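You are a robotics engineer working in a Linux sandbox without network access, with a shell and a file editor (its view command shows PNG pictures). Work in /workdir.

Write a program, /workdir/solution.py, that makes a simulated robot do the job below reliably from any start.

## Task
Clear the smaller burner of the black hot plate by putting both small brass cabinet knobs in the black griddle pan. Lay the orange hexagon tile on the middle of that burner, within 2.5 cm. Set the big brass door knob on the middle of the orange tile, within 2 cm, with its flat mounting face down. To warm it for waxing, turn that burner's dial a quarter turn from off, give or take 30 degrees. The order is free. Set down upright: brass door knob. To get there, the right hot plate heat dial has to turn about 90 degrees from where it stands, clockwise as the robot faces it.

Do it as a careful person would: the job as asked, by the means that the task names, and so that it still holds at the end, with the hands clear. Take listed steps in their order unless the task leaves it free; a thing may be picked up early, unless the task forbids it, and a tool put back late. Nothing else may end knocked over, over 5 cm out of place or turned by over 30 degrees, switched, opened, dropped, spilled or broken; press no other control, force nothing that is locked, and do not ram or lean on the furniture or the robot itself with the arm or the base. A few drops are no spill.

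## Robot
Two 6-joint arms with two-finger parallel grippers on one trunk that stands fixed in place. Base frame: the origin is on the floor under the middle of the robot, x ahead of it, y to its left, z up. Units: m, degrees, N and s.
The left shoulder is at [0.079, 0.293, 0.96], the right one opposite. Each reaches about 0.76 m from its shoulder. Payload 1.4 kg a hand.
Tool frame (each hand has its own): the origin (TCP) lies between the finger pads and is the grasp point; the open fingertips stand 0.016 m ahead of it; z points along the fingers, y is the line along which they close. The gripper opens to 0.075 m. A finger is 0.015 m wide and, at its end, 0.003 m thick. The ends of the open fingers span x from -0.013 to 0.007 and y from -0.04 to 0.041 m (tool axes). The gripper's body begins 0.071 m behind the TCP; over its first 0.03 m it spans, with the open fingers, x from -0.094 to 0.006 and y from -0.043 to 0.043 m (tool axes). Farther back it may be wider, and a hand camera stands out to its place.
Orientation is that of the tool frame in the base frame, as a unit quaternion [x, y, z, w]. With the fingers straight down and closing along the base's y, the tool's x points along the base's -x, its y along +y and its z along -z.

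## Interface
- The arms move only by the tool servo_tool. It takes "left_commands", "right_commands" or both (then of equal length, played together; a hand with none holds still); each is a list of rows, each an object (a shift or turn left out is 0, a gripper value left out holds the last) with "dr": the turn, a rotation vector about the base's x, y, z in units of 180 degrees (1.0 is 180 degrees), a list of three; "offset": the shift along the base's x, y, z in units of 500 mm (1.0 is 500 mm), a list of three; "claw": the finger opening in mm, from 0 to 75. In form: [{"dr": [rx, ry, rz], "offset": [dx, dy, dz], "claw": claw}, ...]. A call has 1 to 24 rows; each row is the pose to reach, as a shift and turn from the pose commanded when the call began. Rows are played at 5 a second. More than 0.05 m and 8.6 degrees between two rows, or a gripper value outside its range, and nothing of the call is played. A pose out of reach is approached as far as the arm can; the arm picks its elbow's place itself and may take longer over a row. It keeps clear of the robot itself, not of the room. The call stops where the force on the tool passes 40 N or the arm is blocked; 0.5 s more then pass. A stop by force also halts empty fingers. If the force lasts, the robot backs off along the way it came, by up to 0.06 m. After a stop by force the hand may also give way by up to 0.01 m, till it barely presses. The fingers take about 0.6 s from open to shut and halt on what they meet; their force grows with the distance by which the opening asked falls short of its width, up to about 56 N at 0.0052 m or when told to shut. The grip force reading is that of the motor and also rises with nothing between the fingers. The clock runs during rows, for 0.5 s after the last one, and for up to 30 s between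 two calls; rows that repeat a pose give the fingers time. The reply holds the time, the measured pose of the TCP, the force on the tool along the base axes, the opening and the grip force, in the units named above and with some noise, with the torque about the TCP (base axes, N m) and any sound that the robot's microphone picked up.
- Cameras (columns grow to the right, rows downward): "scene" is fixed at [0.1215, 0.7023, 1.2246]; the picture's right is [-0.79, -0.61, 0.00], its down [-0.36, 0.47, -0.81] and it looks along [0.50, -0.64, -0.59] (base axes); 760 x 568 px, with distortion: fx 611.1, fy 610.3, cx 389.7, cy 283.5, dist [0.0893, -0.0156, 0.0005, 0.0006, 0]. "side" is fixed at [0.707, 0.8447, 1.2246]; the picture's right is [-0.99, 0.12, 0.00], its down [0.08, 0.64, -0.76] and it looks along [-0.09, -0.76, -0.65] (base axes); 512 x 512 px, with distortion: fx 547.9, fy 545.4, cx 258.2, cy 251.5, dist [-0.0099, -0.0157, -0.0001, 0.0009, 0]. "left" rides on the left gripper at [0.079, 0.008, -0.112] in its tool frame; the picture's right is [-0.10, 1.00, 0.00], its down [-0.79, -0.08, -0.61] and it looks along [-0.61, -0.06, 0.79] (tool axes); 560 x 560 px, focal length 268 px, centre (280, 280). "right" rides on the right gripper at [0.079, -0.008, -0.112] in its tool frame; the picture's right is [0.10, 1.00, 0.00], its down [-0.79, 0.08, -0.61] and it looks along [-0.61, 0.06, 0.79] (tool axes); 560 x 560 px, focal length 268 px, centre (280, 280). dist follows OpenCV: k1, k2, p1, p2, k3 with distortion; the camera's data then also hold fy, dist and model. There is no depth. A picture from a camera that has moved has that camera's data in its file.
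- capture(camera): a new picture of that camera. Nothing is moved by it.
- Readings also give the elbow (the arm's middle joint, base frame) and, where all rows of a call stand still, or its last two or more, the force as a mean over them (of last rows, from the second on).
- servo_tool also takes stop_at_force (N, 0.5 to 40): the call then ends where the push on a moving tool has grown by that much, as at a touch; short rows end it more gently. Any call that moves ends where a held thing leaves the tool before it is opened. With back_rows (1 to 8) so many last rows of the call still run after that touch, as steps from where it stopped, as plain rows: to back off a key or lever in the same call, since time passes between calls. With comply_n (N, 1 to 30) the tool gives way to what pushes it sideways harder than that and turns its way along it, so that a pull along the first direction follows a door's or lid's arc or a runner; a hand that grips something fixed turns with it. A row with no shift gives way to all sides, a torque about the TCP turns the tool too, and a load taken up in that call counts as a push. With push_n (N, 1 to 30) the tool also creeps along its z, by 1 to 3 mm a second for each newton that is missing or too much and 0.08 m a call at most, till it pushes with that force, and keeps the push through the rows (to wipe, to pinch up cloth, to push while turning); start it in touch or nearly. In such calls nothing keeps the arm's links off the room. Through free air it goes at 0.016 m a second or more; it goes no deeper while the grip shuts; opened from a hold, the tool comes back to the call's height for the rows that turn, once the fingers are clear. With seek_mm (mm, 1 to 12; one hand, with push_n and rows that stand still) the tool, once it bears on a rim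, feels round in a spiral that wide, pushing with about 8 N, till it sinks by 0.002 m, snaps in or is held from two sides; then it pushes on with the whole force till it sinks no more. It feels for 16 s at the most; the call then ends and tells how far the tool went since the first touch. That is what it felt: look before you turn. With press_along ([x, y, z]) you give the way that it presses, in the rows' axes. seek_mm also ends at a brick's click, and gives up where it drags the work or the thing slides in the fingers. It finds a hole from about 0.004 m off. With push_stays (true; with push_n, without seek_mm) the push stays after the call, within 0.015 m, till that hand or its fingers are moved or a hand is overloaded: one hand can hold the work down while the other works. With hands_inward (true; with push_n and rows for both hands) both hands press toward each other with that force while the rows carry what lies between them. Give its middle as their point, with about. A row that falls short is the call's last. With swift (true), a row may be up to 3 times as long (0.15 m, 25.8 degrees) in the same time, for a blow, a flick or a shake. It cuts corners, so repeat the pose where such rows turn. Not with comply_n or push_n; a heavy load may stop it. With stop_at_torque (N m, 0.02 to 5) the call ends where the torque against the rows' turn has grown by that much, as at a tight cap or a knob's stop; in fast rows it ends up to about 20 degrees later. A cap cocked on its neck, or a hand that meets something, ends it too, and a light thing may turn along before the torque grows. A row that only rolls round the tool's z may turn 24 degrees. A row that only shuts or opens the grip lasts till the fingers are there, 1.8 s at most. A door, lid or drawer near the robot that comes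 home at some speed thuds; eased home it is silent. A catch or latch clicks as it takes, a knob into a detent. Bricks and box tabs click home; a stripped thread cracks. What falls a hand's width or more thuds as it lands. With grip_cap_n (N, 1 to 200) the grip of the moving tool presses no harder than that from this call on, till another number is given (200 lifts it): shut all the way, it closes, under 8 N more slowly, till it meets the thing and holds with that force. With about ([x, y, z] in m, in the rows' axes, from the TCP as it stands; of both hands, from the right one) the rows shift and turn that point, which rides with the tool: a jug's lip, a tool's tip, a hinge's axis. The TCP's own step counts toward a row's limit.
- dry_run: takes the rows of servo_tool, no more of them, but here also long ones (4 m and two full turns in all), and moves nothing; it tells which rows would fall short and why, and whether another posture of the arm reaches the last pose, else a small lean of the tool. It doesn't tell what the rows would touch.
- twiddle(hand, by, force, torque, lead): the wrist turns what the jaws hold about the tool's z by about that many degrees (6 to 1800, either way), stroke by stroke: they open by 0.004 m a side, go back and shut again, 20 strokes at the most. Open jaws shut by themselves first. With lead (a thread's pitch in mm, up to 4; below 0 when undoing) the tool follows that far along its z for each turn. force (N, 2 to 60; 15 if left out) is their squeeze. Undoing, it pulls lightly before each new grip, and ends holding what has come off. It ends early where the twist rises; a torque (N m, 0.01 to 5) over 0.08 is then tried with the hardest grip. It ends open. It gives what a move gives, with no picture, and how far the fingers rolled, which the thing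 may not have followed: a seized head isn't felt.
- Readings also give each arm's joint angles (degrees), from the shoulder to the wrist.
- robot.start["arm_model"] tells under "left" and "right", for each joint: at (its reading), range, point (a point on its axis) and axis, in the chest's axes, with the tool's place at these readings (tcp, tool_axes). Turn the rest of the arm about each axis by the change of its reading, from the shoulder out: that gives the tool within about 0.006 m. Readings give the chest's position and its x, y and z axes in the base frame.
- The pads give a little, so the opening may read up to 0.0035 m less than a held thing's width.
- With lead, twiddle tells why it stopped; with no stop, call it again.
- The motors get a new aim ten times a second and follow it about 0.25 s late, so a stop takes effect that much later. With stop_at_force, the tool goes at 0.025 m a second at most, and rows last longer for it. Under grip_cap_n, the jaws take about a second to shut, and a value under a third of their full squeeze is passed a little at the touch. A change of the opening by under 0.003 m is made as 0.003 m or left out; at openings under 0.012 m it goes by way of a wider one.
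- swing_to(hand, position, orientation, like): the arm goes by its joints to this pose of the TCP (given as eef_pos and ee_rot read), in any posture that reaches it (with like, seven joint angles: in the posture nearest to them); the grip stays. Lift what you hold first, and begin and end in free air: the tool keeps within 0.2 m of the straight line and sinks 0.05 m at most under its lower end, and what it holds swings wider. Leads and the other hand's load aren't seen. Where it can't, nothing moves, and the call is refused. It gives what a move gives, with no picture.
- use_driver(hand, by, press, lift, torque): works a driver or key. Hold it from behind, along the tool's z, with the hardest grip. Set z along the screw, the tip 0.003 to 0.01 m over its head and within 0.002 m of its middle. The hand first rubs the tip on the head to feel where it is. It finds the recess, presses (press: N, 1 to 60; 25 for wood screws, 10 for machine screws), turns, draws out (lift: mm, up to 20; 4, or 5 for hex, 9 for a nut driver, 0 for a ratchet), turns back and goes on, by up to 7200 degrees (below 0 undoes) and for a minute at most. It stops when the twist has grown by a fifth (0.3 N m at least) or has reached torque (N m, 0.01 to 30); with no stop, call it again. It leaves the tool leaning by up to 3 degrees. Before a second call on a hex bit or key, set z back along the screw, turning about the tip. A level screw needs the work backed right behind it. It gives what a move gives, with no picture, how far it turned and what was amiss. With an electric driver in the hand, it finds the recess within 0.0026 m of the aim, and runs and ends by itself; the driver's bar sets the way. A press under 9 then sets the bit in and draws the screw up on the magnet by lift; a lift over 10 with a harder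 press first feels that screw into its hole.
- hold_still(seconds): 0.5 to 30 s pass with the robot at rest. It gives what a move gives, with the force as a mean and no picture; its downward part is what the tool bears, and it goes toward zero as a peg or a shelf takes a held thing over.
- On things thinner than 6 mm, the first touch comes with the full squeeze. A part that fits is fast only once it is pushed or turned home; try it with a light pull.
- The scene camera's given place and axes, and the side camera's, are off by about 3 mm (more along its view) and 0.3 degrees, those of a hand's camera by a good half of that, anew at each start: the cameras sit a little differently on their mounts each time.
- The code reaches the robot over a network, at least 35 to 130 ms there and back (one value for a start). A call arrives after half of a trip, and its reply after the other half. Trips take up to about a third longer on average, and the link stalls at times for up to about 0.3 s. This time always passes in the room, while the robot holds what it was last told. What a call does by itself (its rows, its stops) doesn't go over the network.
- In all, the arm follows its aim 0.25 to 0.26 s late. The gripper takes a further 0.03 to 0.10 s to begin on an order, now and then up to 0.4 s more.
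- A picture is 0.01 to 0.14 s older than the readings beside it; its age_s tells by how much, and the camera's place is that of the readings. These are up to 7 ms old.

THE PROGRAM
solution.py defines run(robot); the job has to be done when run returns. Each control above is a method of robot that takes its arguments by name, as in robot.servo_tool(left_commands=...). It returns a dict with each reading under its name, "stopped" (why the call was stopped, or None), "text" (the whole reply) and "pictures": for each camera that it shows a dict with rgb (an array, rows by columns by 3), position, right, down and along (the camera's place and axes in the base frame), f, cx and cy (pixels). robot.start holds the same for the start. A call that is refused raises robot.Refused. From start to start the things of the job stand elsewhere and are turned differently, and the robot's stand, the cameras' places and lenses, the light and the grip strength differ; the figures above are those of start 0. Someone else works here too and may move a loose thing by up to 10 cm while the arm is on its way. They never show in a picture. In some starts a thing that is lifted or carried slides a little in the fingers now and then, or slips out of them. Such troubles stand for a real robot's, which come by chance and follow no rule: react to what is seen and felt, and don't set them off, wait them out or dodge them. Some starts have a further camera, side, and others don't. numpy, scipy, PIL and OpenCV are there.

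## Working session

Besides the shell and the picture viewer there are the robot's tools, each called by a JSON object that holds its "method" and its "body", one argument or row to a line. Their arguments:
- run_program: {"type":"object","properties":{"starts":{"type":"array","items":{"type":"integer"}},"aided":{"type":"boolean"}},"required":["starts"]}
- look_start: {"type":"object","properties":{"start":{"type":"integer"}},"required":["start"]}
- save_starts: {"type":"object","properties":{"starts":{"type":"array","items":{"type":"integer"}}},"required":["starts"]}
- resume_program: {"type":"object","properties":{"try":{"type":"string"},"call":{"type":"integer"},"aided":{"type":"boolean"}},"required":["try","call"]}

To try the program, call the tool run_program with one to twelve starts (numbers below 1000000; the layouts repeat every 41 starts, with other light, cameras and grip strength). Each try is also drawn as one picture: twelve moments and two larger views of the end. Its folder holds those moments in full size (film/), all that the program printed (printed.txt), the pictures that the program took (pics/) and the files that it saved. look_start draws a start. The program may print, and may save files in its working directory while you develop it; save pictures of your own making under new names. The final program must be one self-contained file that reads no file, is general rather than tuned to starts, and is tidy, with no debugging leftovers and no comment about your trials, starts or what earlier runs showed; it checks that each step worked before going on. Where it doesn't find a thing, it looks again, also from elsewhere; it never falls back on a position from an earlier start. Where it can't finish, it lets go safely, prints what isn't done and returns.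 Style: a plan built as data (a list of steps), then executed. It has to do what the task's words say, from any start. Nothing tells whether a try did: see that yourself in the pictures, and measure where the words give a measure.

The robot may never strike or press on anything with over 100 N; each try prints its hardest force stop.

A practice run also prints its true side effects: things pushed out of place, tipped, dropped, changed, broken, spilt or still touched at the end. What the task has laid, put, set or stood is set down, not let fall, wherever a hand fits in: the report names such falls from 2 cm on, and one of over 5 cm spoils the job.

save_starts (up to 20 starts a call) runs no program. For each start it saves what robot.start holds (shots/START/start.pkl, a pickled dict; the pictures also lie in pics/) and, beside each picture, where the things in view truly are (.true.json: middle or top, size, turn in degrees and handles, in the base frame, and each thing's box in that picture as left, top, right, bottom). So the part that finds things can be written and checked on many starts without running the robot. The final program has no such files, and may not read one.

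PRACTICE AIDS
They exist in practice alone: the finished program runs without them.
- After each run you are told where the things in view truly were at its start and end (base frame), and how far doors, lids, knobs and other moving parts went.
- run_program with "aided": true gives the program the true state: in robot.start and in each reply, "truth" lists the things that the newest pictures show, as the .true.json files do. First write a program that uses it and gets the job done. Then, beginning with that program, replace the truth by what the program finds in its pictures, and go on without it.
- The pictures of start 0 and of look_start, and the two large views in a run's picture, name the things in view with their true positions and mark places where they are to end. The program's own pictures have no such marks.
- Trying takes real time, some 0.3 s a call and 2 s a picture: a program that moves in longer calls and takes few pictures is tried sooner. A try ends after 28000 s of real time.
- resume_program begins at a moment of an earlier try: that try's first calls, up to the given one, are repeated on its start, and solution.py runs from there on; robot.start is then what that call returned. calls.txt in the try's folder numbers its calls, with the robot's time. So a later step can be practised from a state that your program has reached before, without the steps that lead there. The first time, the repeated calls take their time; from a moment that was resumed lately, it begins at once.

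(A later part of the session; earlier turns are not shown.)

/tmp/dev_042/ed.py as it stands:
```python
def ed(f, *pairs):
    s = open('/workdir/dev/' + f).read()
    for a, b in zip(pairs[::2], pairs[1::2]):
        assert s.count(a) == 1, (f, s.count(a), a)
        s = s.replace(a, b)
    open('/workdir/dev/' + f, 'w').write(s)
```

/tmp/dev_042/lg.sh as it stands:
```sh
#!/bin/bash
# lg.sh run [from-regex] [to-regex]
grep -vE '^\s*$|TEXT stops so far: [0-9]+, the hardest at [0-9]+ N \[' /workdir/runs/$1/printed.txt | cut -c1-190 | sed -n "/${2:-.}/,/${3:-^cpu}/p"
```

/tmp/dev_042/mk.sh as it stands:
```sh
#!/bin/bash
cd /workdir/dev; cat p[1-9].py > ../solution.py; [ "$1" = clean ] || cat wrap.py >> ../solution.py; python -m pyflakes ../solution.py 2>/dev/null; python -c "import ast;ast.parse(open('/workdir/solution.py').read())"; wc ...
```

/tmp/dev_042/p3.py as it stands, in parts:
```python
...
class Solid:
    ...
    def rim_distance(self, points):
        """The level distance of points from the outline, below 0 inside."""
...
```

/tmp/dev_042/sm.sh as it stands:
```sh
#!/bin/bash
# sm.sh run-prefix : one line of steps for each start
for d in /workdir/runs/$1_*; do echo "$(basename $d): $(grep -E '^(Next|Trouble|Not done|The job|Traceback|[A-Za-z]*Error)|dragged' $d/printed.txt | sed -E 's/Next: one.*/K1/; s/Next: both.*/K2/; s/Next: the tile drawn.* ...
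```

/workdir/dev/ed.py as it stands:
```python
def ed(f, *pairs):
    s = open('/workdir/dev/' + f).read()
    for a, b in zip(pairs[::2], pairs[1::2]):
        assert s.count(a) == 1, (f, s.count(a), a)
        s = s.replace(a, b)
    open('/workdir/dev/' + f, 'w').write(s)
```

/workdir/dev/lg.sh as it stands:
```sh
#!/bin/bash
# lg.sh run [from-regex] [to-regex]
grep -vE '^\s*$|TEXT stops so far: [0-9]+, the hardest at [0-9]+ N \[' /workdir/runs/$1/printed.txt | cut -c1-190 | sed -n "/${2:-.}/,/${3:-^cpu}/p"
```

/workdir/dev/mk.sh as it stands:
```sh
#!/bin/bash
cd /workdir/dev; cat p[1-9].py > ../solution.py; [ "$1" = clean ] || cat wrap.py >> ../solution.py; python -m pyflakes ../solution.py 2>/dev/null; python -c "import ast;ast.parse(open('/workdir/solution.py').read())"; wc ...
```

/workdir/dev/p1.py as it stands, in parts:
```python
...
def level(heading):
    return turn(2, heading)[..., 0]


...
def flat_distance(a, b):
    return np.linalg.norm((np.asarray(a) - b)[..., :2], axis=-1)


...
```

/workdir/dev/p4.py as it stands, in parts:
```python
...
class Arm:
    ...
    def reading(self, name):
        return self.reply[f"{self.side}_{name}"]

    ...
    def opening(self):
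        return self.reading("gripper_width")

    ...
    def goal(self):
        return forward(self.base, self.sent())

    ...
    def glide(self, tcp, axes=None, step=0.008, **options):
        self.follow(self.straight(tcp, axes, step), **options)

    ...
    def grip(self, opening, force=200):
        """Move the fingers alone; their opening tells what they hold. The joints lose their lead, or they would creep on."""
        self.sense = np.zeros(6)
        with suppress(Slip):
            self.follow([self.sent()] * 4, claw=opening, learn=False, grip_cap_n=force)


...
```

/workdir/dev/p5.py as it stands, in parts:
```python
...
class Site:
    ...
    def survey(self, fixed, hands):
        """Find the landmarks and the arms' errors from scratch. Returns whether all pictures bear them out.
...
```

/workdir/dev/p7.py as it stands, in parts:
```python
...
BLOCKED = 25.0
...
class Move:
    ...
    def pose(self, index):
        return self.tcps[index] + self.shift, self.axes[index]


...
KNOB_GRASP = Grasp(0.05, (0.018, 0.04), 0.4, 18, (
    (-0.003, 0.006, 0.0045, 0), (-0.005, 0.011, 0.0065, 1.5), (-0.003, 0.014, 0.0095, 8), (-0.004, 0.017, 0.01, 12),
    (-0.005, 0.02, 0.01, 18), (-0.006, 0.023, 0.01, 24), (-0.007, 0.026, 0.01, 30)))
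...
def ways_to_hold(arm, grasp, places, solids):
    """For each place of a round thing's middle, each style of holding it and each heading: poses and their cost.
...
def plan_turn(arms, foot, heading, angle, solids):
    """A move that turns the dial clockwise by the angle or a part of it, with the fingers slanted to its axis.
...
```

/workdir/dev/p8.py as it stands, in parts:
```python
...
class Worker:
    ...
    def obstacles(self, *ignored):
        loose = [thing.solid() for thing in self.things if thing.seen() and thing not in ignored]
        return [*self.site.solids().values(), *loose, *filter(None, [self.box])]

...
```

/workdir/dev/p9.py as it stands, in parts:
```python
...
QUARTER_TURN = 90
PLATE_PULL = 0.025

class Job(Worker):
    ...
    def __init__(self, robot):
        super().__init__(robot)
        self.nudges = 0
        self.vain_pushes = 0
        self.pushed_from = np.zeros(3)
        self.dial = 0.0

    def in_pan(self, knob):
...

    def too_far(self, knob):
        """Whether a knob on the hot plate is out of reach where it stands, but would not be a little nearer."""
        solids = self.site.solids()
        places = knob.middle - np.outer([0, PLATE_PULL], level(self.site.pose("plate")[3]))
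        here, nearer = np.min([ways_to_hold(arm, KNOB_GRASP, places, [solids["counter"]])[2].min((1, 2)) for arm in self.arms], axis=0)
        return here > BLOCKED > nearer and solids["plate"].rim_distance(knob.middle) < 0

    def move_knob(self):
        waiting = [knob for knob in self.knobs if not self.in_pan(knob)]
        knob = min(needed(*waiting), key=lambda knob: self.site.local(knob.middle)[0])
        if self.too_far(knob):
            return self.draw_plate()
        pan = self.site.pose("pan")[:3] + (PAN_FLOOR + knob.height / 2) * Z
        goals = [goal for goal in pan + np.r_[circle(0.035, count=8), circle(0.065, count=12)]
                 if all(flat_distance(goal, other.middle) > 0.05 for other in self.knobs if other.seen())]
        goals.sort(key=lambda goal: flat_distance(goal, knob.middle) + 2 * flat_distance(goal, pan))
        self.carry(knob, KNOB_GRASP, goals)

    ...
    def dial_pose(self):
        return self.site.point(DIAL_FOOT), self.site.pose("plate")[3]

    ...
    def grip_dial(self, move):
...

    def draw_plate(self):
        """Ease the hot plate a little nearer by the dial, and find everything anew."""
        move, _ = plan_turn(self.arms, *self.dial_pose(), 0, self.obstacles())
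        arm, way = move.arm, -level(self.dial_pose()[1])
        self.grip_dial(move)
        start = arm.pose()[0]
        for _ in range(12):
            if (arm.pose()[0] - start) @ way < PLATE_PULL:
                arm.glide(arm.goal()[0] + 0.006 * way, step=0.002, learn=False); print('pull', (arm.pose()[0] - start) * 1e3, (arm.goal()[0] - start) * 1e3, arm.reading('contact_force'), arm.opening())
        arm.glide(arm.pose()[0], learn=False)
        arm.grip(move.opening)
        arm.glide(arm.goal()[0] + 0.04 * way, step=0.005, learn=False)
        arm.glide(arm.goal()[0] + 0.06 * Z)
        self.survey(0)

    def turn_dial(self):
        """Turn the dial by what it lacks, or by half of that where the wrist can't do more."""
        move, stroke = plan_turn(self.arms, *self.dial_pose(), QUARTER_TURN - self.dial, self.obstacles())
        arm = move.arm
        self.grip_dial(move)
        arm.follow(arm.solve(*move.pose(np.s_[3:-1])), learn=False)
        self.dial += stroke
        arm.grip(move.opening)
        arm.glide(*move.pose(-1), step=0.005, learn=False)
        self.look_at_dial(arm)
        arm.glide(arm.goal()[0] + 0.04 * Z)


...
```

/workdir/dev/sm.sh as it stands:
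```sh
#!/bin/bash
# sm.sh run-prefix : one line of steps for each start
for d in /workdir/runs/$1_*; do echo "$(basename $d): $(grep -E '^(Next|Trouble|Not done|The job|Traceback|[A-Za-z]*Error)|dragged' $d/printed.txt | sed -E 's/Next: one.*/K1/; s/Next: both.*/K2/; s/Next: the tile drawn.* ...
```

{"method": "run_program", "body": {
  "starts": [17],
  "aided": true
}}

```text
start 17: the program ran to its end; ended at 385 s after 197 calls; force stops 0; side effects: none; picture: runs/050_start17/film.png
truly, at the start (base frame, m): cabinet knob middle [0.59, 0.03, 0.527], turned -180.0 degrees; griddle pan middle [0.686, 0.217, 0.537], turned -30.0 degrees; cabinet knob middle [0.65, 0.05, 0.527], turned -180.0 degrees; hexagon floor tile middle [0.5, -0.22, 0.493], turned 180.0 degrees; right plate top [0.64, 0.015, 0.515], turned -90.0 degrees; brass door knob middle [0.618, -0.259, 0.472], turned -149.0 degrees; right hot plate heat dial middle [0.499, 0.015, 0.479], turned to 210.0 degrees (shut 210.0, open 0.0); soda cup middle [0.53, -0.475, 0.815], turned 180.0 degrees; finish nail box middle [0.5, -0.22, 0.465], turned 180.0 degrees; left hot plate heat dial middle [0.499, 0.265, 0.479], turned to 210.0 degrees (shut 210.0, open 0.0); hot plate middle [0.635, 0.14, 0.477], turned -90.0 degrees; takeout box middle [0.7, -0.51, 0.77], turned -90.0 degrees
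truly, at the end (base frame, m): cabinet knob middle [0.619, 0.219, 0.532], turned -162.0 degrees; griddle pan middle [0.686, 0.217, 0.537], turned -30.0 degrees; cabinet knob middle [0.655, 0.046, 0.527], turned 166.0 degrees; hexagon floor tile middle [0.5, -0.22, 0.493], turned -180.0 degrees; right plate top [0.64, 0.015, 0.515], turned -90.0 degrees; brass door knob middle [0.618, -0.259, 0.472], turned -149.0 degrees; right hot plate heat dial middle [0.498, 0.015, 0.479], turned to 210.0 degrees (shut 210.0, open 0.0); soda cup middle [0.53, -0.475, 0.815], turned 180.0 degrees
truly, parts that move: right hot plate heat dial turns from 210 (shut) to 0 (open) degrees: 210 at the start, 206.3 to 210 on the way, 210 at the end; left hot plate heat dial turns from 210 (shut) to 0 (open) degrees: 210 at the start, 210 to 210 on the way, 210 at the end
```

```bash
cd /workdir/dev; ./sm.sh 050; ./lg.sh 050_start17 'Trouble: the fingers' | head -60 | cut -c1-170
```

```text
050_start17: K1 K2 {the fingers did not meet the first cabinet knob} K2 {the left arm was stopped: stopped in row 5 (left hand): the held thing} K2 {the left arm was stopped: stopped in row 5 (left hand): the held thing} K2 {the left arm was stopped: stopped in row 3 (left hand): the held thing} K2 {the fingers did not meet the first cabinet knob} K2 {the left arm was stopped: stopped in row 4 (left hand): the held thing} K2 {the fingers did not meet the first cabinet knob} K2 {the fingers did not meet the first cabinet knob} Not done: both cabinet knobs in the pan; the tile drawn over an edge; the tile on the burner; the tile on the burner's middle; the door knob upright on the tile's middle; the dial a
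Trouble: the fingers did not meet the first cabinet knob
   [51] grip [37.6] 0.0378 err [-0.1  1.6 -0.5] F [0.3, -0.3, 0.3]
   [54] travel left c0.0 h-22 p70 i312 err [-0.4  2.  -4.8]
      [55] TRUE cabinet knob [0.655, 0.048, 0.527] 167.0 0
   [55] update 0.59 True [-0.3  0.   0.4 -4.3  0.4 -4.4]
   [57] observe le sc si tile e[-0.1 -0.3  0.6] door e[ 1.2 -0.4  0. ] firs e[-0.5  0.6  0.5] seco e[-0.   0.4 -0. ] box [ 1.9 -1.2] 3
Next: both cabinet knobs in the pan
   [58] travel left c0.3 h-8 p24 i102 err [-1.4 -0.4 -1.1]
   [61] dial [ 3.2 46.9] 0.0
   [62] settle [ 0.   0.1 -0.3] sag [-0.  -0.3  0.  -0.   0.1 -0.1]
   [64] grip [0.] 0.0321 err [-0.6 -1.6  0.5] F [0.0, -0.9, 0.2]
pull [-1.9 -2.2  1.5] [-5.4  1.7 -0.5] [9.7, -4.5, -12.9] 0.0319
pull [-3.8 -1.4  2.8] [-11.4   1.7  -0.5] [10.4, -3.0, -10.2] 0.0317
      [67] TEXT stopped in row 5 (left hand): the held thing left the tool; the commanded pose is now the measured one [40.8, 111.9, 0.0, 69.2, -58.8, 119.7, 42.8] [0.475
Trouble: the left arm was stopped: stopped in row 5 (left hand): the held thing left the tool; the commanded pose is now the measured one
   [70] travel left c0.0 h-22 p70 i312 err [ 0.8 -0.1  0.5]
   [71] update 0.60 True [-0.5  0.   0.3 -4.1  0.1 -4.7]
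   [73] observe le sc si tile e[-0.  -0.7  0.7] door e[1.2 0.1 0. ] firs e[0.6 0.6 0.5] seco e[ 0.   0.5 -0. ] box [ 2.  -1.7] 1
Next: both cabinet knobs in the pan
   [74] travel left c0.3 h-8 p24 i102 err [-2.2  0.5 -2.4]
   [77] dial [ 3.1 42.6] 0.2
   [81] settle [-0.  -0.7  0.9] sag [-0.1 -0.2 -0.  -0.2 -0.   0. ]
   [83] grip [0.] 0.0321 err [ 0.5 -2.3  1.3] F [0.0, -0.1, 0.4]
pull [-1.9 -1.4  1.7] [-6.5  2.3 -1.3] [9.1, -3.3, -9.6] 0.0317
pull [-5.1 -0.6  3.7] [-12.5   2.4  -1.3] [10.3, -3.5, -10.8] 0.0315
      [86] TEXT stopped in row 5 (left hand): the held thing left the tool; the commanded pose is now the measured one [41.0, 111.6, 0.0, 69.7, -58.7, 120.1, 42.5] [0.474
Trouble: the left arm was stopped: stopped in row 5 (left hand): the held thing left the tool; the commanded pose is now the measured one
   [89] travel left c0.0 h-22 p70 i312 err [ 0.2 -0.4  1.4]
   [90] update 0.61 True [-0.6 -0.   0.4 -4.1  0.1 -4.8]
   [92] observe le sc si tile e[ 0.1 -0.7  0.7] door e[ 1.3 -0.4  0. ] firs e[0.2 0.6 0.5] seco e[ 0.2  0.5 -0. ] box [ 2.1 -1.7] 2
Next: both cabinet knobs in the pan
   [93] travel left c0.3 h-8 p24 i102 err [ 0.2  1.  -1.7]
   [96] dial [ 1.  48.1] 0.0
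   [99] settle [0.3 0.2 0.4] sag [-0.2 -0.2 -0.1 -0.  -0.1  0.2]
   [101] grip [0.] 0.0323 err [ 0.4 -2.2  0.6] F [1.8, -1.4, -0.7]
pull [-1.8 -1.9  0.9] [-6.4  2.2 -0.6] [8.1, -2.8, -4.9] 0.0321
pull [-3.9 -1.6  2.8] [-12.4   2.2  -0.6] [10.5, -3.9, -10.9] 0.0317
pull [-8.  -0.4  4.7] [-18.4   2.2  -0.6] [9.4, -2.1, -9.0] 0.0311
      [105] TEXT stopped in row 3 (left hand): the held thing left the tool; the commanded pose is now the measured one [41.0, 111.7, 0.0, 69.9, -59.6, 120.1, 42.7] [0.47
Trouble: the left arm was stopped: stopped in row 3 (left hand): the held thing left the tool; the commanded pose is now the measured one
   [106] grip [26.5] 0.026 err [-0.5  0.  -0.3] F [0.9, 0.4, -1.8]
   [109] travel left c0.0 h-22 p70 i312 err [ 1.2 -0.2  1.5]
   [110] update 0.62 True [-0.7 -0.1  0.4 -4.   0.1 -5. ]
   [112] observe le sc si tile e[ 0.2 -0.7  0.8] door e[ 1.4 -0.4  0. ] firs e[0.8 0.6 0.5] seco e[ 0.3  0.5 -0. ] box [ 2.2 -1.7] 2
Next: both cabinet knobs in the pan
   [113] travel left c23.1 h-23 p24 i0 err [ 0.   0.4 -0.3]
   [114] update 0.28 False [-0.4 -0.   0.3 -3.7 -0.  -4.9]
   [114] aim first cabinet knob e[0.8 0.7 0.5] shift [-0.6 -1.4  0.1] off [-0.4 -0.   0.3 -3.7 -0.  -4.9]
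   [116] update 0.23 False [-0.5 -0.1  0.3 -3.6  0.  -4.9]
   [116] aim first cabinet knob e[0.8 0.7 0.5] shift [-1.  -2.3  0.5] off [-0.5 -0.1  0.3 -3.6  0.  -4.9]
   [121] settle [-1.  -0.  -1.7] sag [ 0.  -0.1  0.8  0.2 -0.   0.1]
   [122] grip [36.   6.5] 0.0349 err [-2.   1.7 -3.2] F [-6.8, 2.4, 7.1]
   [126] settle [ 2.5 -1.8  2.4] sag [ 0.  -0.1  0.7  0.2 -0.   0.1]
   [127] grip [32.   6.5] 0.0309 err [-2.1  1.2 -2.9] F [-0.1, -0.8, 0.5]
   [128] grip [28.   6.5] 0.0269 err [-2.   1.2 -2.9] F [0.2, -0.7, -1.0]
   [129] grip [24.   6.5] 0.0229 err [-2.2  0.9 -2.7] F [0.9, -0.3, -0.7]
   [130] grip [20.   6.5] 0.0189 err [-1.9  1.3 -2.8] F [-0.5, 0.0, 0.8]
   [131] grip [16.   6.5] 0.016 err [-2.1  0.9 -2.8] F [0.1, 0.0, -0.6]
Trouble: the fingers did not meet the first cabinet knob
   [132] grip [36.] 0.0359 err [-1.8  1.3 -2.8] F [-0.7, 0.8, -0.1]
```

```bash
cd /workdir/dev; cat > e.py <<'EOF'
from ed import ed
ed('p9.py', '''        start = arm.pose()[0]
        for _ in range(12):''', '''        arm.grip(0)
        start = arm.pose()[0]
        for _ in range(12):''')
EOF
python e.py; ./mk.sh
```

```text
1941 ../solution.py
```

{"method": "resume_program", "body": {
  "try": "050_start17",
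  "call": 54,
  "aided": true
}}

```text
start 17: the program ran to its end; ended at 578 s after 236 calls; force stops 0; side effects: none; picture: runs/051_start17/film.png
truly, at the start (base frame, m): cabinet knob middle [0.59, 0.03, 0.527], turned -180.0 degrees; griddle pan middle [0.686, 0.217, 0.537], turned -30.0 degrees; cabinet knob middle [0.65, 0.05, 0.527], turned -180.0 degrees; hexagon floor tile middle [0.5, -0.22, 0.493], turned 180.0 degrees; right plate top [0.64, 0.015, 0.515], turned -90.0 degrees; brass door knob middle [0.618, -0.259, 0.472], turned -149.0 degrees; right hot plate heat dial middle [0.499, 0.015, 0.479], turned to 210.0 degrees (shut 210.0, open 0.0); soda cup middle [0.53, -0.475, 0.815], turned 180.0 degrees; finish nail box middle [0.5, -0.22, 0.465], turned 180.0 degrees; left hot plate heat dial middle [0.499, 0.265, 0.479], turned to 210.0 degrees (shut 210.0, open 0.0); hot plate middle [0.635, 0.14, 0.477], turned -90.0 degrees; takeout box middle [0.7, -0.51, 0.77], turned -90.0 degrees
truly, at the end (base frame, m): cabinet knob middle [0.61, 0.225, 0.532], turned -166.0 degrees; griddle pan middle [0.677, 0.219, 0.537], turned -34.0 degrees; cabinet knob middle [0.649, 0.048, 0.527], turned 146.0 degrees; hexagon floor tile middle [0.5, -0.22, 0.493], turned 180.0 degrees; right plate top [0.618, 0.021, 0.515], turned -94.0 degrees; brass door knob middle [0.618, -0.259, 0.472], turned -149.0 degrees; right hot plate heat dial middle [0.477, 0.03, 0.479], turned to 210.0 degrees (shut 210.0, open 0.0); soda cup middle [0.53, -0.475, 0.815], turned 180.0 degrees
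truly, parts that move: right hot plate heat dial turns from 210 (shut) to 0 (open) degrees: 210 at the start, 207.4 to 210 on the way, 210 at the end; left hot plate heat dial turns from 210 (shut) to 0 (open) degrees: 210 at the start, 210 to 210 on the way, 210 at the end
```

```bash
cd /workdir/dev; ./sm.sh 051; ./lg.sh 051_start17 'Next' | grep -vE "update|settle|grip \[(3|28|24|20)" | head -70 | cut -c1-170
```

```text
051_start17: K2 K2 {the fingers did not meet the second cabinet knob} K2 {the fingers did not meet the second cabinet knob} K2 {the fingers did not meet the second cabinet knob} K2 {the fingers did not meet the second cabinet knob} K2 {the fingers did not meet the second cabinet knob} K2 {the fingers did not meet the second cabinet knob} K2 {the fingers did not meet the second cabinet knob} Not done: both cabinet knobs in the pan; the tile drawn over an edge; the tile on the burner; the tile on the burner's middle; the door knob upright on the tile's middle; the dial a quarter turn from off 
Next: both cabinet knobs in the pan
   [16] travel left c0.3 h-8 p24 i102 err [-2.7  6.3  2.5]
   [19] dial [-4.3 48.7] 0.0
   [25] grip [0.] 0.0321 err [-0.2 -0.8  3.5] F [1.1, -1.0, 1.5]
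   [26] grip [0.] 0.0319 err [-0.3 -0.9  3.5] F [1.3, -0.4, 0.0]
pull [-1.4 -1.7  0.9] [-5.7  0.9 -3.5] [10.4, -4.9, -11.7] 0.0319
pull [-3.9 -0.9  1.5] [-11.7   0.9  -3.5] [11.6, -3.5, -11.6] 0.0315
pull [-8.7  1.9  2.1] [-17.7   0.9  -3.5] [13.3, -3.5, -11.0] 0.0315
pull [-13.2   4.2   1.8] [-23.7   0.9  -3.5] [12.1, -1.4, -8.7] 0.0315
pull [-17.7   6.7   1.8] [-29.7   1.   -3.5] [11.7, -1.6, -9.5] 0.0315
pull [-21.2   8.8   1.9] [-35.7   1.   -3.5] [13.2, -1.5, -11.9] 0.0315
pull [-26.6  11.7   2.1] [-41.7   1.   -3.5] [13.5, -1.0, -11.2] 0.0315
   [35] grip [50.] 0.0504 err [-1.1  2.   1.8] F [0.8, -0.5, -0.7]
      [38] TRUE cabinet knob [0.61, 0.225, 0.532] -166.0 0
      [38] TRUE cabinet knob [0.636, 0.053, 0.527] 163.0 0
      [38] TRUE griddle pan [0.677, 0.219, 0.537] -34.0 0
      [38] TRUE hot plate [0.621, 0.146, 0.477] -94.0 0
   [41] survey True [618.4  19.8 440.2] -3.7 pan [-20.1 239.8] corner [-191.3 -434. ] [-0.  -0.  -0.1 -4.2  1.4 -4.2] [-0.  -0.  -0.  -2.6  0.3  0.9]
   [43] travel left c0.1 h10 p90 i12 err [ 6.8 -2.9 13.6]
   [44] travel right c0.0 h23 p70 i312 err [-2.   0.4 -2. ]
   [46] travel right c0.1 h-10 p90 i12 err [-0.7 -4.   0.5]
   [47] travel left c0.0 h-22 p70 i312 err [-2.3  3.6  1. ]
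   [48] survey True [619.1  20.6 440.6] -3.8 pan [-20.  239.9] corner [-190.6 -434.3] [ 0.  -0.  -0.  -4.2  0.3 -4.4] [ 0.   0.  -0.  -2.3  0.9  1.1]
   [48] observe ri le sc si tile e[-1.8  0.7  0.5] door e[-1.2  0.1  0. ] firs e[ 0.8  1.4 -0. ] seco e[-0.3  1.2  0.5] box [-0.8 -0.2] 1
   [51] observe le sc si tile e[-1.9  0.2  0.5] door e[-1.3  0.1  0. ] firs e[ 0.7  0.9 -0. ] seco e[-0.4  0.7  0.5] box [-0.9  0.2] 0
Next: both cabinet knobs in the pan
   [52] travel left c5.1 h-23 p28 i0 err [-1.7  1.5  2.8]
   [53] aim second cabinet knob e[-0.3  0.7  0.4] shift [ 0.2 -0.   0.5] off [-0.   0.   0.2 -3.6  0.4 -4.6]
   [55] aim second cabinet knob e[-0.5  0.6  0.4] shift [ 0.   0.5 -1.5] off [-0.   0.1  0.3 -3.4  0.3 -4.2]
   [70] grip [16.   6.5] 0.0162 err [-5.   1.5 -3.5] F [1.6, 0.3, -1.6]
Trouble: the fingers did not meet the second cabinet knob
   [74] travel left c0.0 h-21 p70 i312 err [ 0.2 -0.2  6.5]
      [75] TRUE cabinet knob [0.645, 0.05, 0.527] 139.0 0
   [77] observe le sc si tile e[-1.9 -0.   0.4] door e[-1.4  0.4  0. ] firs e[ 1.   1.2 -0. ] seco e[-0.5  0.5  0.5] box [ 0.1 -0.9] 2
Next: both cabinet knobs in the pan
   [78] travel left c10.5 h-23 p28 i0 err [ 1.8 -0.   5.1]
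   [79] aim second cabinet knob e[-0.4  0.5  0.4] shift [-0.4 -0.9  0.1] off [-0.1  0.1  0.2 -3.8  0.4 -4.6]
   [81] aim second cabinet knob e[-0.4  0.5  0.4] shift [-0.1 -0.5  0.5] off [-0.  -0.   0.2 -3.6  0.3 -4.6]
   [96] grip [16.   6.5] 0.0151 err [-7.5  5.  -7.1] F [0.4, -0.7, -3.6]
Trouble: the fingers did not meet the second cabinet knob
   [100] travel left c0.0 h-21 p70 i312 err [ 0.9 -0.1  7. ]
   [103] observe le sc si tile e[-1.9 -0.   0.3] door e[-1.3  0.4  0. ] firs e[ 1.2  1.2 -0. ] seco e[-0.4  0.5  0.5] box [ 0.2 -0.9] 2
Next: both cabinet knobs in the pan
   [104] travel left c10.4 h-23 p28 i0 err [ 1.6 -0.4  5.6]
   [105] aim second cabinet knob e[-0.3  0.5  0.4] shift [-0.2 -0.5  0. ] off [-0.1  0.1  0.1 -3.7  0.3 -4.6]
   [107] aim second cabinet knob e[-0.3  0.5  0.5] shift [-0.1 -0.5  0.5] off [-0.1 -0.1  0.1 -3.5  0.3 -4.6]
   [122] grip [16.   6.5] 0.017 err [-1.2  1.1  0.5] F [0.4, 0.6, -0.1]
Trouble: the fingers did not meet the second cabinet knob
   [126] travel left c0.0 h-21 p70 i312 err [-1.4  0.3  6.9]
      [127] TRUE cabinet knob [0.649, 0.048, 0.527] 146.0 0
   [129] observe le sc si tile e[-1.9  0.5  0.3] door e[-1.3  0.4  0. ] firs e[ 1.2  1.2 -0. ] seco e[-0.9  0.4  0.5] box [ 0.2 -0.4] 3
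Next: both cabinet knobs in the pan
   [130] travel left c13.6 h-23 p28 i0 err [3.3 0.2 6.7]
   [131] aim second cabinet knob e[-0.8  0.4  0.5] shift [-0.4 -0.9  0.1] off [-0.1  0.   0.1 -3.7  0.3 -4.5]
   [133] aim second cabinet knob e[-0.8  0.5  0.5] shift [-0.4 -0.9  0.5] off [-0.1 -0.   0.1 -3.6  0.3 -4.7]
   [148] grip [16.   6.5] 0.017 err [-4.9  2.2 -2.4] F [1.0, -0.2, -1.8]
Trouble: the fingers did not meet the second cabinet knob
   [152] travel left c0.0 h-21 p70 i312 err [ 0.1 -1.1  7.6]
   [155] observe le sc si tile e[-1.9  0.   0.2] door e[-1.3  0.4  0. ] firs e[ 1.2  1.2 -0. ] seco e[-0.9  0.5  0.5] box [ 0.2 -0.9] 1
Next: both cabinet knobs in the pan
   [156] travel left c13.6 h-23 p28 i0 err [ 3.5 -0.2  7.5]
   [157] aim second cabinet knob e[-0.8  0.5  0.5] shift [-0.4 -0.9  0.1] off [-0.1  0.   0.1 -3.7  0.3 -4.6]
   [159] aim second cabinet knob e[-0.8  0.5  0.5] shift [-0.3 -0.9  0.5] off [-0.1 -0.   0.1 -3.5  0.2 -4.6]
   [174] grip [16.   6.5] 0.017 err [-4.   2.7 -2.9] F [2.4, -0.7, -4.0]
Trouble: the fingers did not meet the second cabinet knob
   [178] travel left c0.0 h-21 p70 i312 err [ 1.4 -0.2  6.2]
   [181] observe le sc si tile e[-1.9  0.   0.2] door e[-1.3 -0.   0. ] firs e[ 1.2  1.3 -0. ] seco e[-0.9  0.5  0.5] box [ 0.2 -0.8] 1
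Next: both cabinet knobs in the pan
   [182] travel left c13.7 h-23 p28 i0 err [ 1.7 -0.9  5. ]
   [183] aim second cabinet knob e[-0.9  0.5  0.5] shift [-0.4 -0.9  0.1] off [-0.2  0.   0.1 -3.6  0.3 -4.6]
```

```bash
cd /workdir/dev; cat > e.py <<'EOF'
from ed import ed
s = open('p9.py').read()
a, b = s.index('    def draw_plate(self):'), s.index('    def turn_dial(self):')
s = s[:a] + '''    def draw_plate(self):
        """Ease the hot plate a little nearer by the dial, and find everything anew."""
        move, _ = plan_turn(self.arms, *self.dial_pose(), 0, self.obstacles())
        arm, way, burner = move.arm, -level(self.dial_pose()[1]), self.burner()
        self.grip_dial(move)
        arm.grip(0)
        start = arm.pose()[0]
        with suppress(Trouble):
            for _ in range(12):
                if (arm.pose()[0] - start) @ way < PLATE_PULL - self.plate_drawn:
                    arm.glide(arm.goal()[0] + 0.005 * way, step=0.002, learn=False); print('pull', (arm.pose()[0] - start) * 1e3, (arm.goal()[0] - start) * 1e3, arm.reading('contact_force'), arm.opening())
            arm.glide(arm.pose()[0], learn=False)
        arm.grip(move.opening)
        arm.glide(arm.goal()[0] + 0.04 * way, step=0.005, learn=False)
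        arm.glide(arm.goal()[0] + 0.06 * Z)
        self.survey(0)
        self.plate_drawn += flat_distance(self.burner(), burner)

''' + s[b:]
a, b = s.index('    def too_far(self, knob):'), s.index('    def move_knob(self):')
s = s[:a] + '''    def too_far(self, knob):
        """Whether the fingertips fall short of a knob on the hot plate, and drawing that nearer would help."""
        solids = self.site.solids()
        places = knob.middle - np.outer([0, PLATE_PULL], level(self.site.pose("plate")[3]))
        here, nearer = np.min([ways_to_hold(arm, KNOB_GRASP, places, [solids["counter"]])[2].min((1, 2)) for arm in self.arms], axis=0)
        return here > max(nearer, 8) and nearer < BLOCKED and solids["plate"].rim_distance(knob.middle) < 0

''' + s[b:]
open('p9.py', 'w').write(s)
ed('p9.py', 'if self.too_far(knob):', 'if self.plate_drawn < PLATE_PULL / 2 and self.too_far(knob):',
   'PLATE_PULL = 0.025', 'PLATE_PULL = 0.032',
   '''        self.dial = 0.0
''', '''        self.plate_drawn = 0.0
        self.dial = 0.0
''')
EOF
python e.py; ./mk.sh
```

```text
1944 ../solution.py
```

{"method": "run_program", "body": {
  "starts": [17,20,58,61],
  "aided": true
}}

```text
start 17: the program ran to its end; ended at 535 s after 258 calls; force stops 0; side effects: none; picture: runs/052_start17/film.png
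truly, at the start (base frame, m): cabinet knob middle [0.59, 0.03, 0.527], turned -180.0 degrees; griddle pan middle [0.686, 0.217, 0.537], turned -30.0 degrees; cabinet knob middle [0.65, 0.05, 0.527], turned -180.0 degrees; hexagon floor tile middle [0.5, -0.22, 0.493], turned 180.0 degrees; right plate top [0.64, 0.015, 0.515], turned -90.0 degrees; brass door knob middle [0.618, -0.259, 0.472], turned -149.0 degrees; right hot plate heat dial middle [0.499, 0.015, 0.479], turned to 210.0 degrees (shut 210.0, open 0.0); soda cup middle [0.53, -0.475, 0.815], turned 180.0 degrees; finish nail box middle [0.5, -0.22, 0.465], turned 180.0 degrees; left hot plate heat dial middle [0.499, 0.265, 0.479], turned to 210.0 degrees (shut 210.0, open 0.0); hot plate middle [0.635, 0.14, 0.477], turned -90.0 degrees; takeout box middle [0.7, -0.51, 0.77], turned -90.0 degrees
truly, at the end (base frame, m): cabinet knob middle [0.585, 0.241, 0.532], turned -160.0 degrees; griddle pan middle [0.673, 0.22, 0.537], turned -35.0 degrees; cabinet knob middle [0.609, 0.298, 0.532], turned -160.0 degrees; hexagon floor tile middle [0.613, 0.024, 0.518], turned -124.0 degrees; right plate top [0.608, 0.024, 0.515], turned -95.0 degrees; brass door knob middle [0.614, 0.025, 0.554], turned -137.0 degrees; right hot plate heat dial middle [0.467, 0.037, 0.479], turned to 126.6 degrees (shut 210.0, open 0.0); soda cup middle [0.53, -0.475, 0.815], turned 180.0 degrees
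truly, parts that move: right hot plate heat dial turns from 210 (shut) to 0 (open) degrees: 210 at the start, 126.6 to 210 on the way, 126.6 at the end; left hot plate heat dial turns from 210 (shut) to 0 (open) degrees: 210 at the start, 210 to 210 on the way, 210 at the end; microwave door turns from 0 (shut) to 100 (open) degrees: 0 at the start, 0 to 0 on the way, 0 at the end

start 20: the program ran to its end; ended at 507 s after 236 calls; force stops 0; side effects: none; picture: runs/052_start20/film.png
truly, at the start (base frame, m): cabinet knob middle [0.64, 0.08, 0.527], turned 180.0 degrees; griddle pan middle [0.736, 0.267, 0.537], turned -30.0 degrees; cabinet knob middle [0.7, 0.1, 0.527], turned 180.0 degrees; hexagon floor tile middle [0.55, -0.17, 0.493], turned 180.0 degrees; right plate top [0.69, 0.065, 0.515], turned -90.0 degrees; brass door knob middle [0.687, -0.189, 0.472], turned -136.0 degrees; right hot plate heat dial middle [0.549, 0.065, 0.479], turned to 210.0 degrees (shut 210.0, open 0.0); soda cup middle [0.58, -0.425, 0.815], turned 180.0 degrees; finish nail box middle [0.55, -0.17, 0.465], turned 180.0 degrees; left hot plate heat dial middle [0.549, 0.315, 0.479], turned to 210.0 degrees (shut 210.0, open 0.0); hot plate middle [0.685, 0.19, 0.477], turned -90.0 degrees; takeout box middle [0.75, -0.46, 0.77], turned -90.0 degrees
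truly, at the end (base frame, m): cabinet knob middle [0.663, 0.275, 0.532], turned -166.0 degrees; griddle pan middle [0.724, 0.27, 0.537], turned -35.0 degrees; cabinet knob middle [0.63, 0.31, 0.532], turned -165.0 degrees; hexagon floor tile middle [0.66, 0.07, 0.518], turned -119.0 degrees; right plate top [0.662, 0.072, 0.515], turned -95.0 degrees; brass door knob middle [0.66, 0.066, 0.554], turned -100.0 degrees; right hot plate heat dial middle [0.521, 0.084, 0.479], turned to 120.6 degrees (shut 210.0, open 0.0); soda cup middle [0.58, -0.425, 0.815], turned 180.0 degrees
truly, parts that move: right hot plate heat dial turns from 210 (shut) to 0 (open) degrees: 210 at the start, 120.6 to 210 on the way, 120.6 at the end; left hot plate heat dial turns from 210 (shut) to 0 (open) degrees: 210 at the start, 210 to 210 on the way, 210 at the end; microwave door turns from 0 (shut) to 100 (open) degrees: 0 at the start, 0 to 0 on the way, 0 at the end

start 58: the program ran to its end; ended at 468 s after 223 calls; force stops 0; side effects: none; picture: runs/052_start58/film.png
truly, at the start (base frame, m): cabinet knob middle [0.59, 0.03, 0.527], turned 180.0 degrees; griddle pan middle [0.686, 0.217, 0.537], turned -30.0 degrees; cabinet knob middle [0.65, 0.05, 0.527], turned 180.0 degrees; hexagon floor tile middle [0.5, -0.22, 0.493], turned 180.0 degrees; right plate top [0.64, 0.015, 0.515], turned -90.0 degrees; brass door knob middle [0.618, -0.259, 0.472], turned -149.0 degrees; right hot plate heat dial middle [0.499, 0.015, 0.479], turned to 210.0 degrees (shut 210.0, open 0.0); soda cup middle [0.53, -0.475, 0.815], turned 180.0 degrees; left hot plate heat dial middle [0.499, 0.265, 0.479], turned to 210.0 degrees (shut 210.0, open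 0.0); finish nail box middle [0.5, -0.22, 0.465], turned 180.0 degrees; hot plate middle [0.635, 0.14, 0.477], turned -90.0 degrees; takeout box middle [0.7, -0.51, 0.77], turned -90.0 degrees; microwave door middle [0.448, -0.614, 0.591], turned to 0.0 degrees (shut 0.0, open 100.0)
truly, at the end (base frame, m): cabinet knob middle [0.611, 0.229, 0.532], turned -167.0 degrees; griddle pan middle [0.673, 0.22, 0.537], turned -35.0 degrees; cabinet knob middle [0.598, 0.289, 0.532], turned -159.0 degrees; hexagon floor tile middle [0.612, 0.022, 0.518], turned -125.0 degrees; right plate top [0.609, 0.023, 0.515], turned -95.0 degrees; brass door knob middle [0.612, 0.023, 0.554], turned -137.0 degrees; right hot plate heat dial middle [0.468, 0.036, 0.479], turned to 122.1 degrees (shut 210.0, open 0.0); soda cup middle [0.53, -0.475, 0.815], turned 180.0 degrees
truly, parts that move: right hot plate heat dial turns from 210 (shut) to 0 (open) degrees: 210 at the start, 122.1 to 210 on the way, 122.1 at the end; left hot plate heat dial turns from 210 (shut) to 0 (open) degrees: 210 at the start, 210 to 210 on the way, 210 at the end; microwave door turns from 0 (shut) to 100 (open) degrees: 0 at the start, 0 to 0 on the way, 0 at the end

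start 61: the program ran to its end; ended at 525 s after 259 calls; force stops 0; side effects: none; picture: runs/052_start61/film.png
truly, at the start (base frame, m): cabinet knob middle [0.64, 0.08, 0.527], turned 180.0 degrees; griddle pan middle [0.736, 0.267, 0.537], turned -30.0 degrees; cabinet knob middle [0.7, 0.1, 0.527], turned 180.0 degrees; hexagon floor tile middle [0.55, -0.17, 0.493], turned 180.0 degrees; right plate top [0.69, 0.065, 0.515], turned -90.0 degrees; brass door knob middle [0.687, -0.189, 0.472], turned -136.0 degrees; right hot plate heat dial middle [0.549, 0.065, 0.479], turned to 210.0 degrees (shut 210.0, open 0.0); soda cup middle [0.58, -0.425, 0.815], turned 180.0 degrees; left hot plate heat dial middle [0.549, 0.315, 0.479], turned to 210.0 degrees (shut 210.0, open 0.0); finish nail box middle [0.55, -0.17, 0.465], turned 180.0 degrees
truly, at the end (base frame, m): cabinet knob middle [0.659, 0.278, 0.532], turned -167.0 degrees; griddle pan middle [0.724, 0.27, 0.537], turned -35.0 degrees; cabinet knob middle [0.642, 0.336, 0.532], turned -163.0 degrees; hexagon floor tile middle [0.658, 0.072, 0.518], turned -116.0 degrees; right plate top [0.661, 0.073, 0.515], turned -95.0 degrees; brass door knob middle [0.66, 0.071, 0.554], turned -98.0 degrees; right hot plate heat dial middle [0.52, 0.084, 0.479], turned to 115.9 degrees (shut 210.0, open 0.0); soda cup middle [0.58, -0.425, 0.815], turned 180.0 degrees
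truly, parts that move: right hot plate heat dial turns from 210 (shut) to 0 (open) degrees: 210 at the start, 115.9 to 210 on the way, 115.9 at the end; left hot plate heat dial turns from 210 (shut) to 0 (open) degrees: 210 at the start, 210 to 210 on the way, 210 at the end; microwave door turns from 0 (shut) to 100 (open) degrees: 0 at the start, 0 to 0 on the way, 0 at the end
```

```bash
cd /workdir/dev; ./sm.sh 052; ./lg.sh 052_start17 'Next: both' 'Next: the tile' | grep -vE "update|settle|grip \[(3|28|20)" | head -60 | cut -c1-170; ./lg.sh 052_start61 'Next: the door' 'Next: the dial' | grep -vE "update|settle|grip \[(6|5)" | head -50 | cut -c1-170
```

```text
052_start17: K1 {the second cabinet knob is no longer where it was} K1 K1 K2 K2 draw draw lay door dial dial {the dial does not stand as reckoned} dial DONE 
052_start20: K1 K2 K2 draw lay nudge door (drag) door door dial DONE 
052_start58: K1 K2 K2 draw draw lay door dial dial DONE 
052_start61: K1 K2 K2 draw draw lay nudge door (drag) door door dial DONE 
Next: both cabinet knobs in the pan
   [74] travel left c0.3 h-8 p24 i102 err [-1.7  2.   0.1]
   [77] dial [-1.  38.8] 0.0
   [83] grip [0.] 0.0323 err [ 1.2 -1.2  1.3] F [-0.4, 0.1, 0.2]
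   [84] grip [0.] 0.0321 err [ 1.  -1.4  1.2] F [-0.3, -0.4, 0.1]
pull [-1.3 -1.9  1. ] [-6.   1.4 -1.2] [8.8, -4.7, -11.6] 0.0321
pull [-3.9  0.   1.3] [-11.    1.4  -1.2] [9.2, -3.9, -11.6] 0.0321
pull [-6.6  1.3  1.2] [-16.    1.4  -1.2] [10.6, -2.6, -9.5] 0.0319
pull [-9.1  2.6  1.4] [-21.    1.5  -1.2] [12.4, -2.1, -10.7] 0.0321
pull [-13.5   4.9   1.2] [-26.    1.5  -1.2] [13.2, -1.1, -10.6] 0.0319
pull [-17.4   6.9   1.3] [-31.    1.5  -1.2] [13.1, -3.0, -11.3] 0.0319
pull [-21.6   9.5   1.2] [-36.    1.5  -1.2] [14.1, -1.5, -11.1] 0.0319
pull [-25.   11.4   1.3] [-41.    1.5  -1.2] [12.7, 0.0, -11.5] 0.0319
pull [-27.7  12.8   1.1] [-46.    1.5  -1.2] [15.0, -0.5, -11.3] 0.0321
pull [-31.9  15.5   1.3] [-51.    1.5  -1.2] [15.2, 0.9, -12.2] 0.0321
pull [-37.5  19.4   0.5] [-56.    1.6  -1.2] [15.9, -0.5, -13.6] 0.0321
   [97] grip [50.] 0.0498 err [ 3.9 -1.2  3.6] F [1.1, -0.8, -0.3]
      [100] TRUE cabinet knob [0.585, 0.241, 0.532] -160.0 0
      [100] TRUE cabinet knob [0.623, 0.058, 0.527] 175.0 0
      [100] TRUE griddle pan [0.673, 0.221, 0.537] -35.0 0
      [100] TRUE hot plate [0.615, 0.149, 0.477] -95.0 0
   [103] survey True [608.8  23.3 439.4] -5.4 pan [-19.7 239.7] corner [-167.5 -441.6] [-0.1  0.   0.1 -3.9  2.7 -4.5] [-0.  -0.  -0.  -2.7  0.3  0.9]
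   [105] travel left c0.1 h10 p90 i12 err [4.5 1.1 0.8]
   [106] travel right c0.0 h25 p70 i312 err [-2.9  1.3 -3.4]
   [108] travel right c0.1 h-10 p90 i12 err [-0.2 -0.6  1.9]
   [109] travel left c0.0 h-22 p70 i312 err [ 2.2 -1.6  0.9]
   [110] survey True [608.9  23.8 440.6] -5.5 pan [-19.5 239.8] corner [-167.6 -441.3] [ 0.  -0.  -0.  -4.2  0.3 -4.4] [ 0.   0.  -0.  -2.3  0.9  1.1]
   [110] observe ri le sc si tile e[ 2.3 -0.4  0.4] door e[3.5 0.1 0. ] firs e[0.5 0.8 0.5] seco e[-0.1  0.8 -0. ] box [ 2.5 -2.4] 1
   [113] observe le sc si tile e[ 1.4 -0.5  0.4] door e[3.  0.5 0. ] firs e[0.  0.7 0.5] seco e[-0.6  0.8 -0. ] box [ 4.4 -1.2] 2
Next: both cabinet knobs in the pan
   [114] travel left c1.0 h-23 p32 i0 err [-1.4  1.7 -2.2]
   [115] aim first cabinet knob e[0.  0.8 0.4] shift [ 0.2 -0.   0.5] off [ 0.   0.   0.2 -3.7  0.4 -4.5]
   [117] aim first cabinet knob e[0.  0.8 0.5] shift [ 0.2  0.5 -0. ] off [ 0.1 -0.   0.2 -3.4  0.3 -4.4]
   [122] grip [24.   6.5] 0.0277 err [ 1.  -0.3  0.8] F [-1.0, 0.4, 0.6]
   [123] grip [ 0. 18.] 0.0275 err [1.3 0.1 0.7] F [-2.2, 1.0, 1.9]
   [124] took first cabinet knob [ 2.1 -0.   7.8] w 0.0275 err [-0.8  0.8 -2.9]
   [125] travel left c0.0 h-1 p32 i0 err [-2.5  0.3  0.9]
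      [126] TRUE cabinet knob [0.61, 0.296, 0.561] -161.0 0
   [126] held [ 2.1 -0.   7.8] -> [0.6 0.  9.6] turn [-0.  4. -0.] before e[-0.3  2.  -1.5] after e[ 2.   2.2 -1.2] w 0.0275
   [131] grip [50.] 0.0504 err [ 1.5 -1.3  1.3] F [-1.6, -0.2, 1.1]
      [134] TRUE cabinet knob [0.61, 0.298, 0.532] -160.0 0
   [136] observe le sc si tile e[ 1.  -0.6  0.4] door e[2.6 0.4 0. ] firs e[-1.7  1.3 -0. ] seco e[-0.4  1.7 -0. ] box [ 4.1 -1.3] 1
Next: the tile drawn over an edge
Next: the door knob upright on the tile's middle
   [162] travel left c1.0 h-30 p90 i0 err [-1.4  0.2  1.2]
   [164] travel right c10.9 h10 p36 i0 err [ 0.8 -2.4 -1.6]
   [165] aim door knob e[-0.7 -2.5  0. ] shift [0.3 0.  0.4] off [ 0.2 -0.   0.3  4.2  1.   0.4]
   [167] aim door knob e[-0.6 -2.4  0.1] shift [0.9 2.1 3.8] off [ 0.3 -0.1  0.3  4.1  0.9  0.6]
   [180] grip [75.] 0.0749 err [-0.6 -0.2 -0.5] F [3.2, 1.3, -3.4]
   [182] dragged door knob e[-21.9  -8.1   0.1]
      [183] TRUE brass door knob [0.665, -0.192, 0.472] -138.0 0
   [185] observe ri sc si tile e[ 0.6 -1.3  0.5] door e[ 0.1 -2.2  0. ] firs e[ 1.5 -0.5 -0. ] seco e[ 0.9 -0.8 -0. ] box [ 0.7 -2.8] 3
Next: the door knob upright on the tile's middle
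   [186] travel right c2.4 h10 p40 i0 err [3.9 0.3 6.2]
   [187] aim door knob e[ 0.2 -2.1  0. ] shift [ 0.1 -0.5 -0. ] off [ 0.2 -0.   0.3  4.1  1.   0.6]
   [189] aim door knob e[ 0.2 -2.2  0. ] shift [ 0.4 -0.5  0.9] off [ 0.2 -0.   0.3  4.1  0.9  0.7]
   [196] grip [  0. 200.] 0.0592 err [1.8 0.1 1.7] F [-3.1, -0.4, 3.9]
   [197] took door knob [10.4  0.  19.8] w 0.0592 err [-1.5  1.  -2.5]
   [199] travel right c0.0 h33 p40 i0 err [2.  0.7 3.3]
      [200] TRUE brass door knob [0.488, -0.04, 0.499] -116.0 0
   [200] held [10.4  0.  19.8] -> [ 9.7 -0.  18.2] turn [ 0. -2. -0.] before e[ 0.5 -0.5 -0.1] after e[-0.1 -0.9  1.5] w 0.0592
   [203] grip [75.] 0.0749 err [ 1.9 -0.2  1.5] F [-1.4, -0.9, 1.3]
      [206] TRUE brass door knob [0.487, -0.036, 0.472] -116.0 0
   [208] observe ri sc si tile e[ 0.4 -0.5  0.5] door e[1.5 1.3 0. ] firs e[ 1.8  0.4 -0. ] seco e[ 0.6  0.5 -0. ] box [ 0.6 -2. ] 3
Next: the door knob upright on the tile's middle
   [210] travel right c0.1 h-10 p90 i12 err [ 0.9  0.2 -0.4]
   [212] travel left c0.2 h-37 p40 i0 err [-1.1  2.1 -2.6]
   [213] aim door knob e[ 1.5  1.4 -0. ] shift [-0.5 -0.3 -0.3] off [ 0.1  0.1  0.1 -0.5 -2.4  3.7]
   [215] aim door knob e[1.4 1.3 0. ] shift [-0.  -0.5  1. ] off [ 0.1  0.1  0.  -0.3 -2.4  3.9]
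   [227] grip [  0. 200.] 0.0598 err [-1.2  0.9 -1.5] F [0.8, -0.9, -0.4]
   [228] took door knob [ 3.9 -0.  12.3] w 0.0598 err [-2.   1.9 -1.6]
   [229] travel left c0.0 h-20 p40 i0 err [1.1 1.5 3.1]
      [230] TRUE brass door knob [0.656, 0.068, 0.582] -98.0 0
   [230] held [ 3.9 -0.  12.3] -> [ 3. -0. 11.] turn [-0. -4. -0.] before e[ 0.4  1.7 -1.5] after e[ 0.   1.8 -0. ] w 0.0598
   [234] grip [75.] 0.0749 err [ 1.2 -0.9  0.2] F [-4.7, 2.4, 2.5]
      [237] TRUE brass door knob [0.661, 0.071, 0.554] -98.0 0
   [239] observe le sc si tile e[-0.4  1.5  0.5] door e[ 0.7  0.6 -0. ] firs e[ 1.1  0.3 -0. ] seco e[ 0.9  0.6 -0. ] box [ 0.6 -2. ] 3
Next: the dial a quarter turn from off
```

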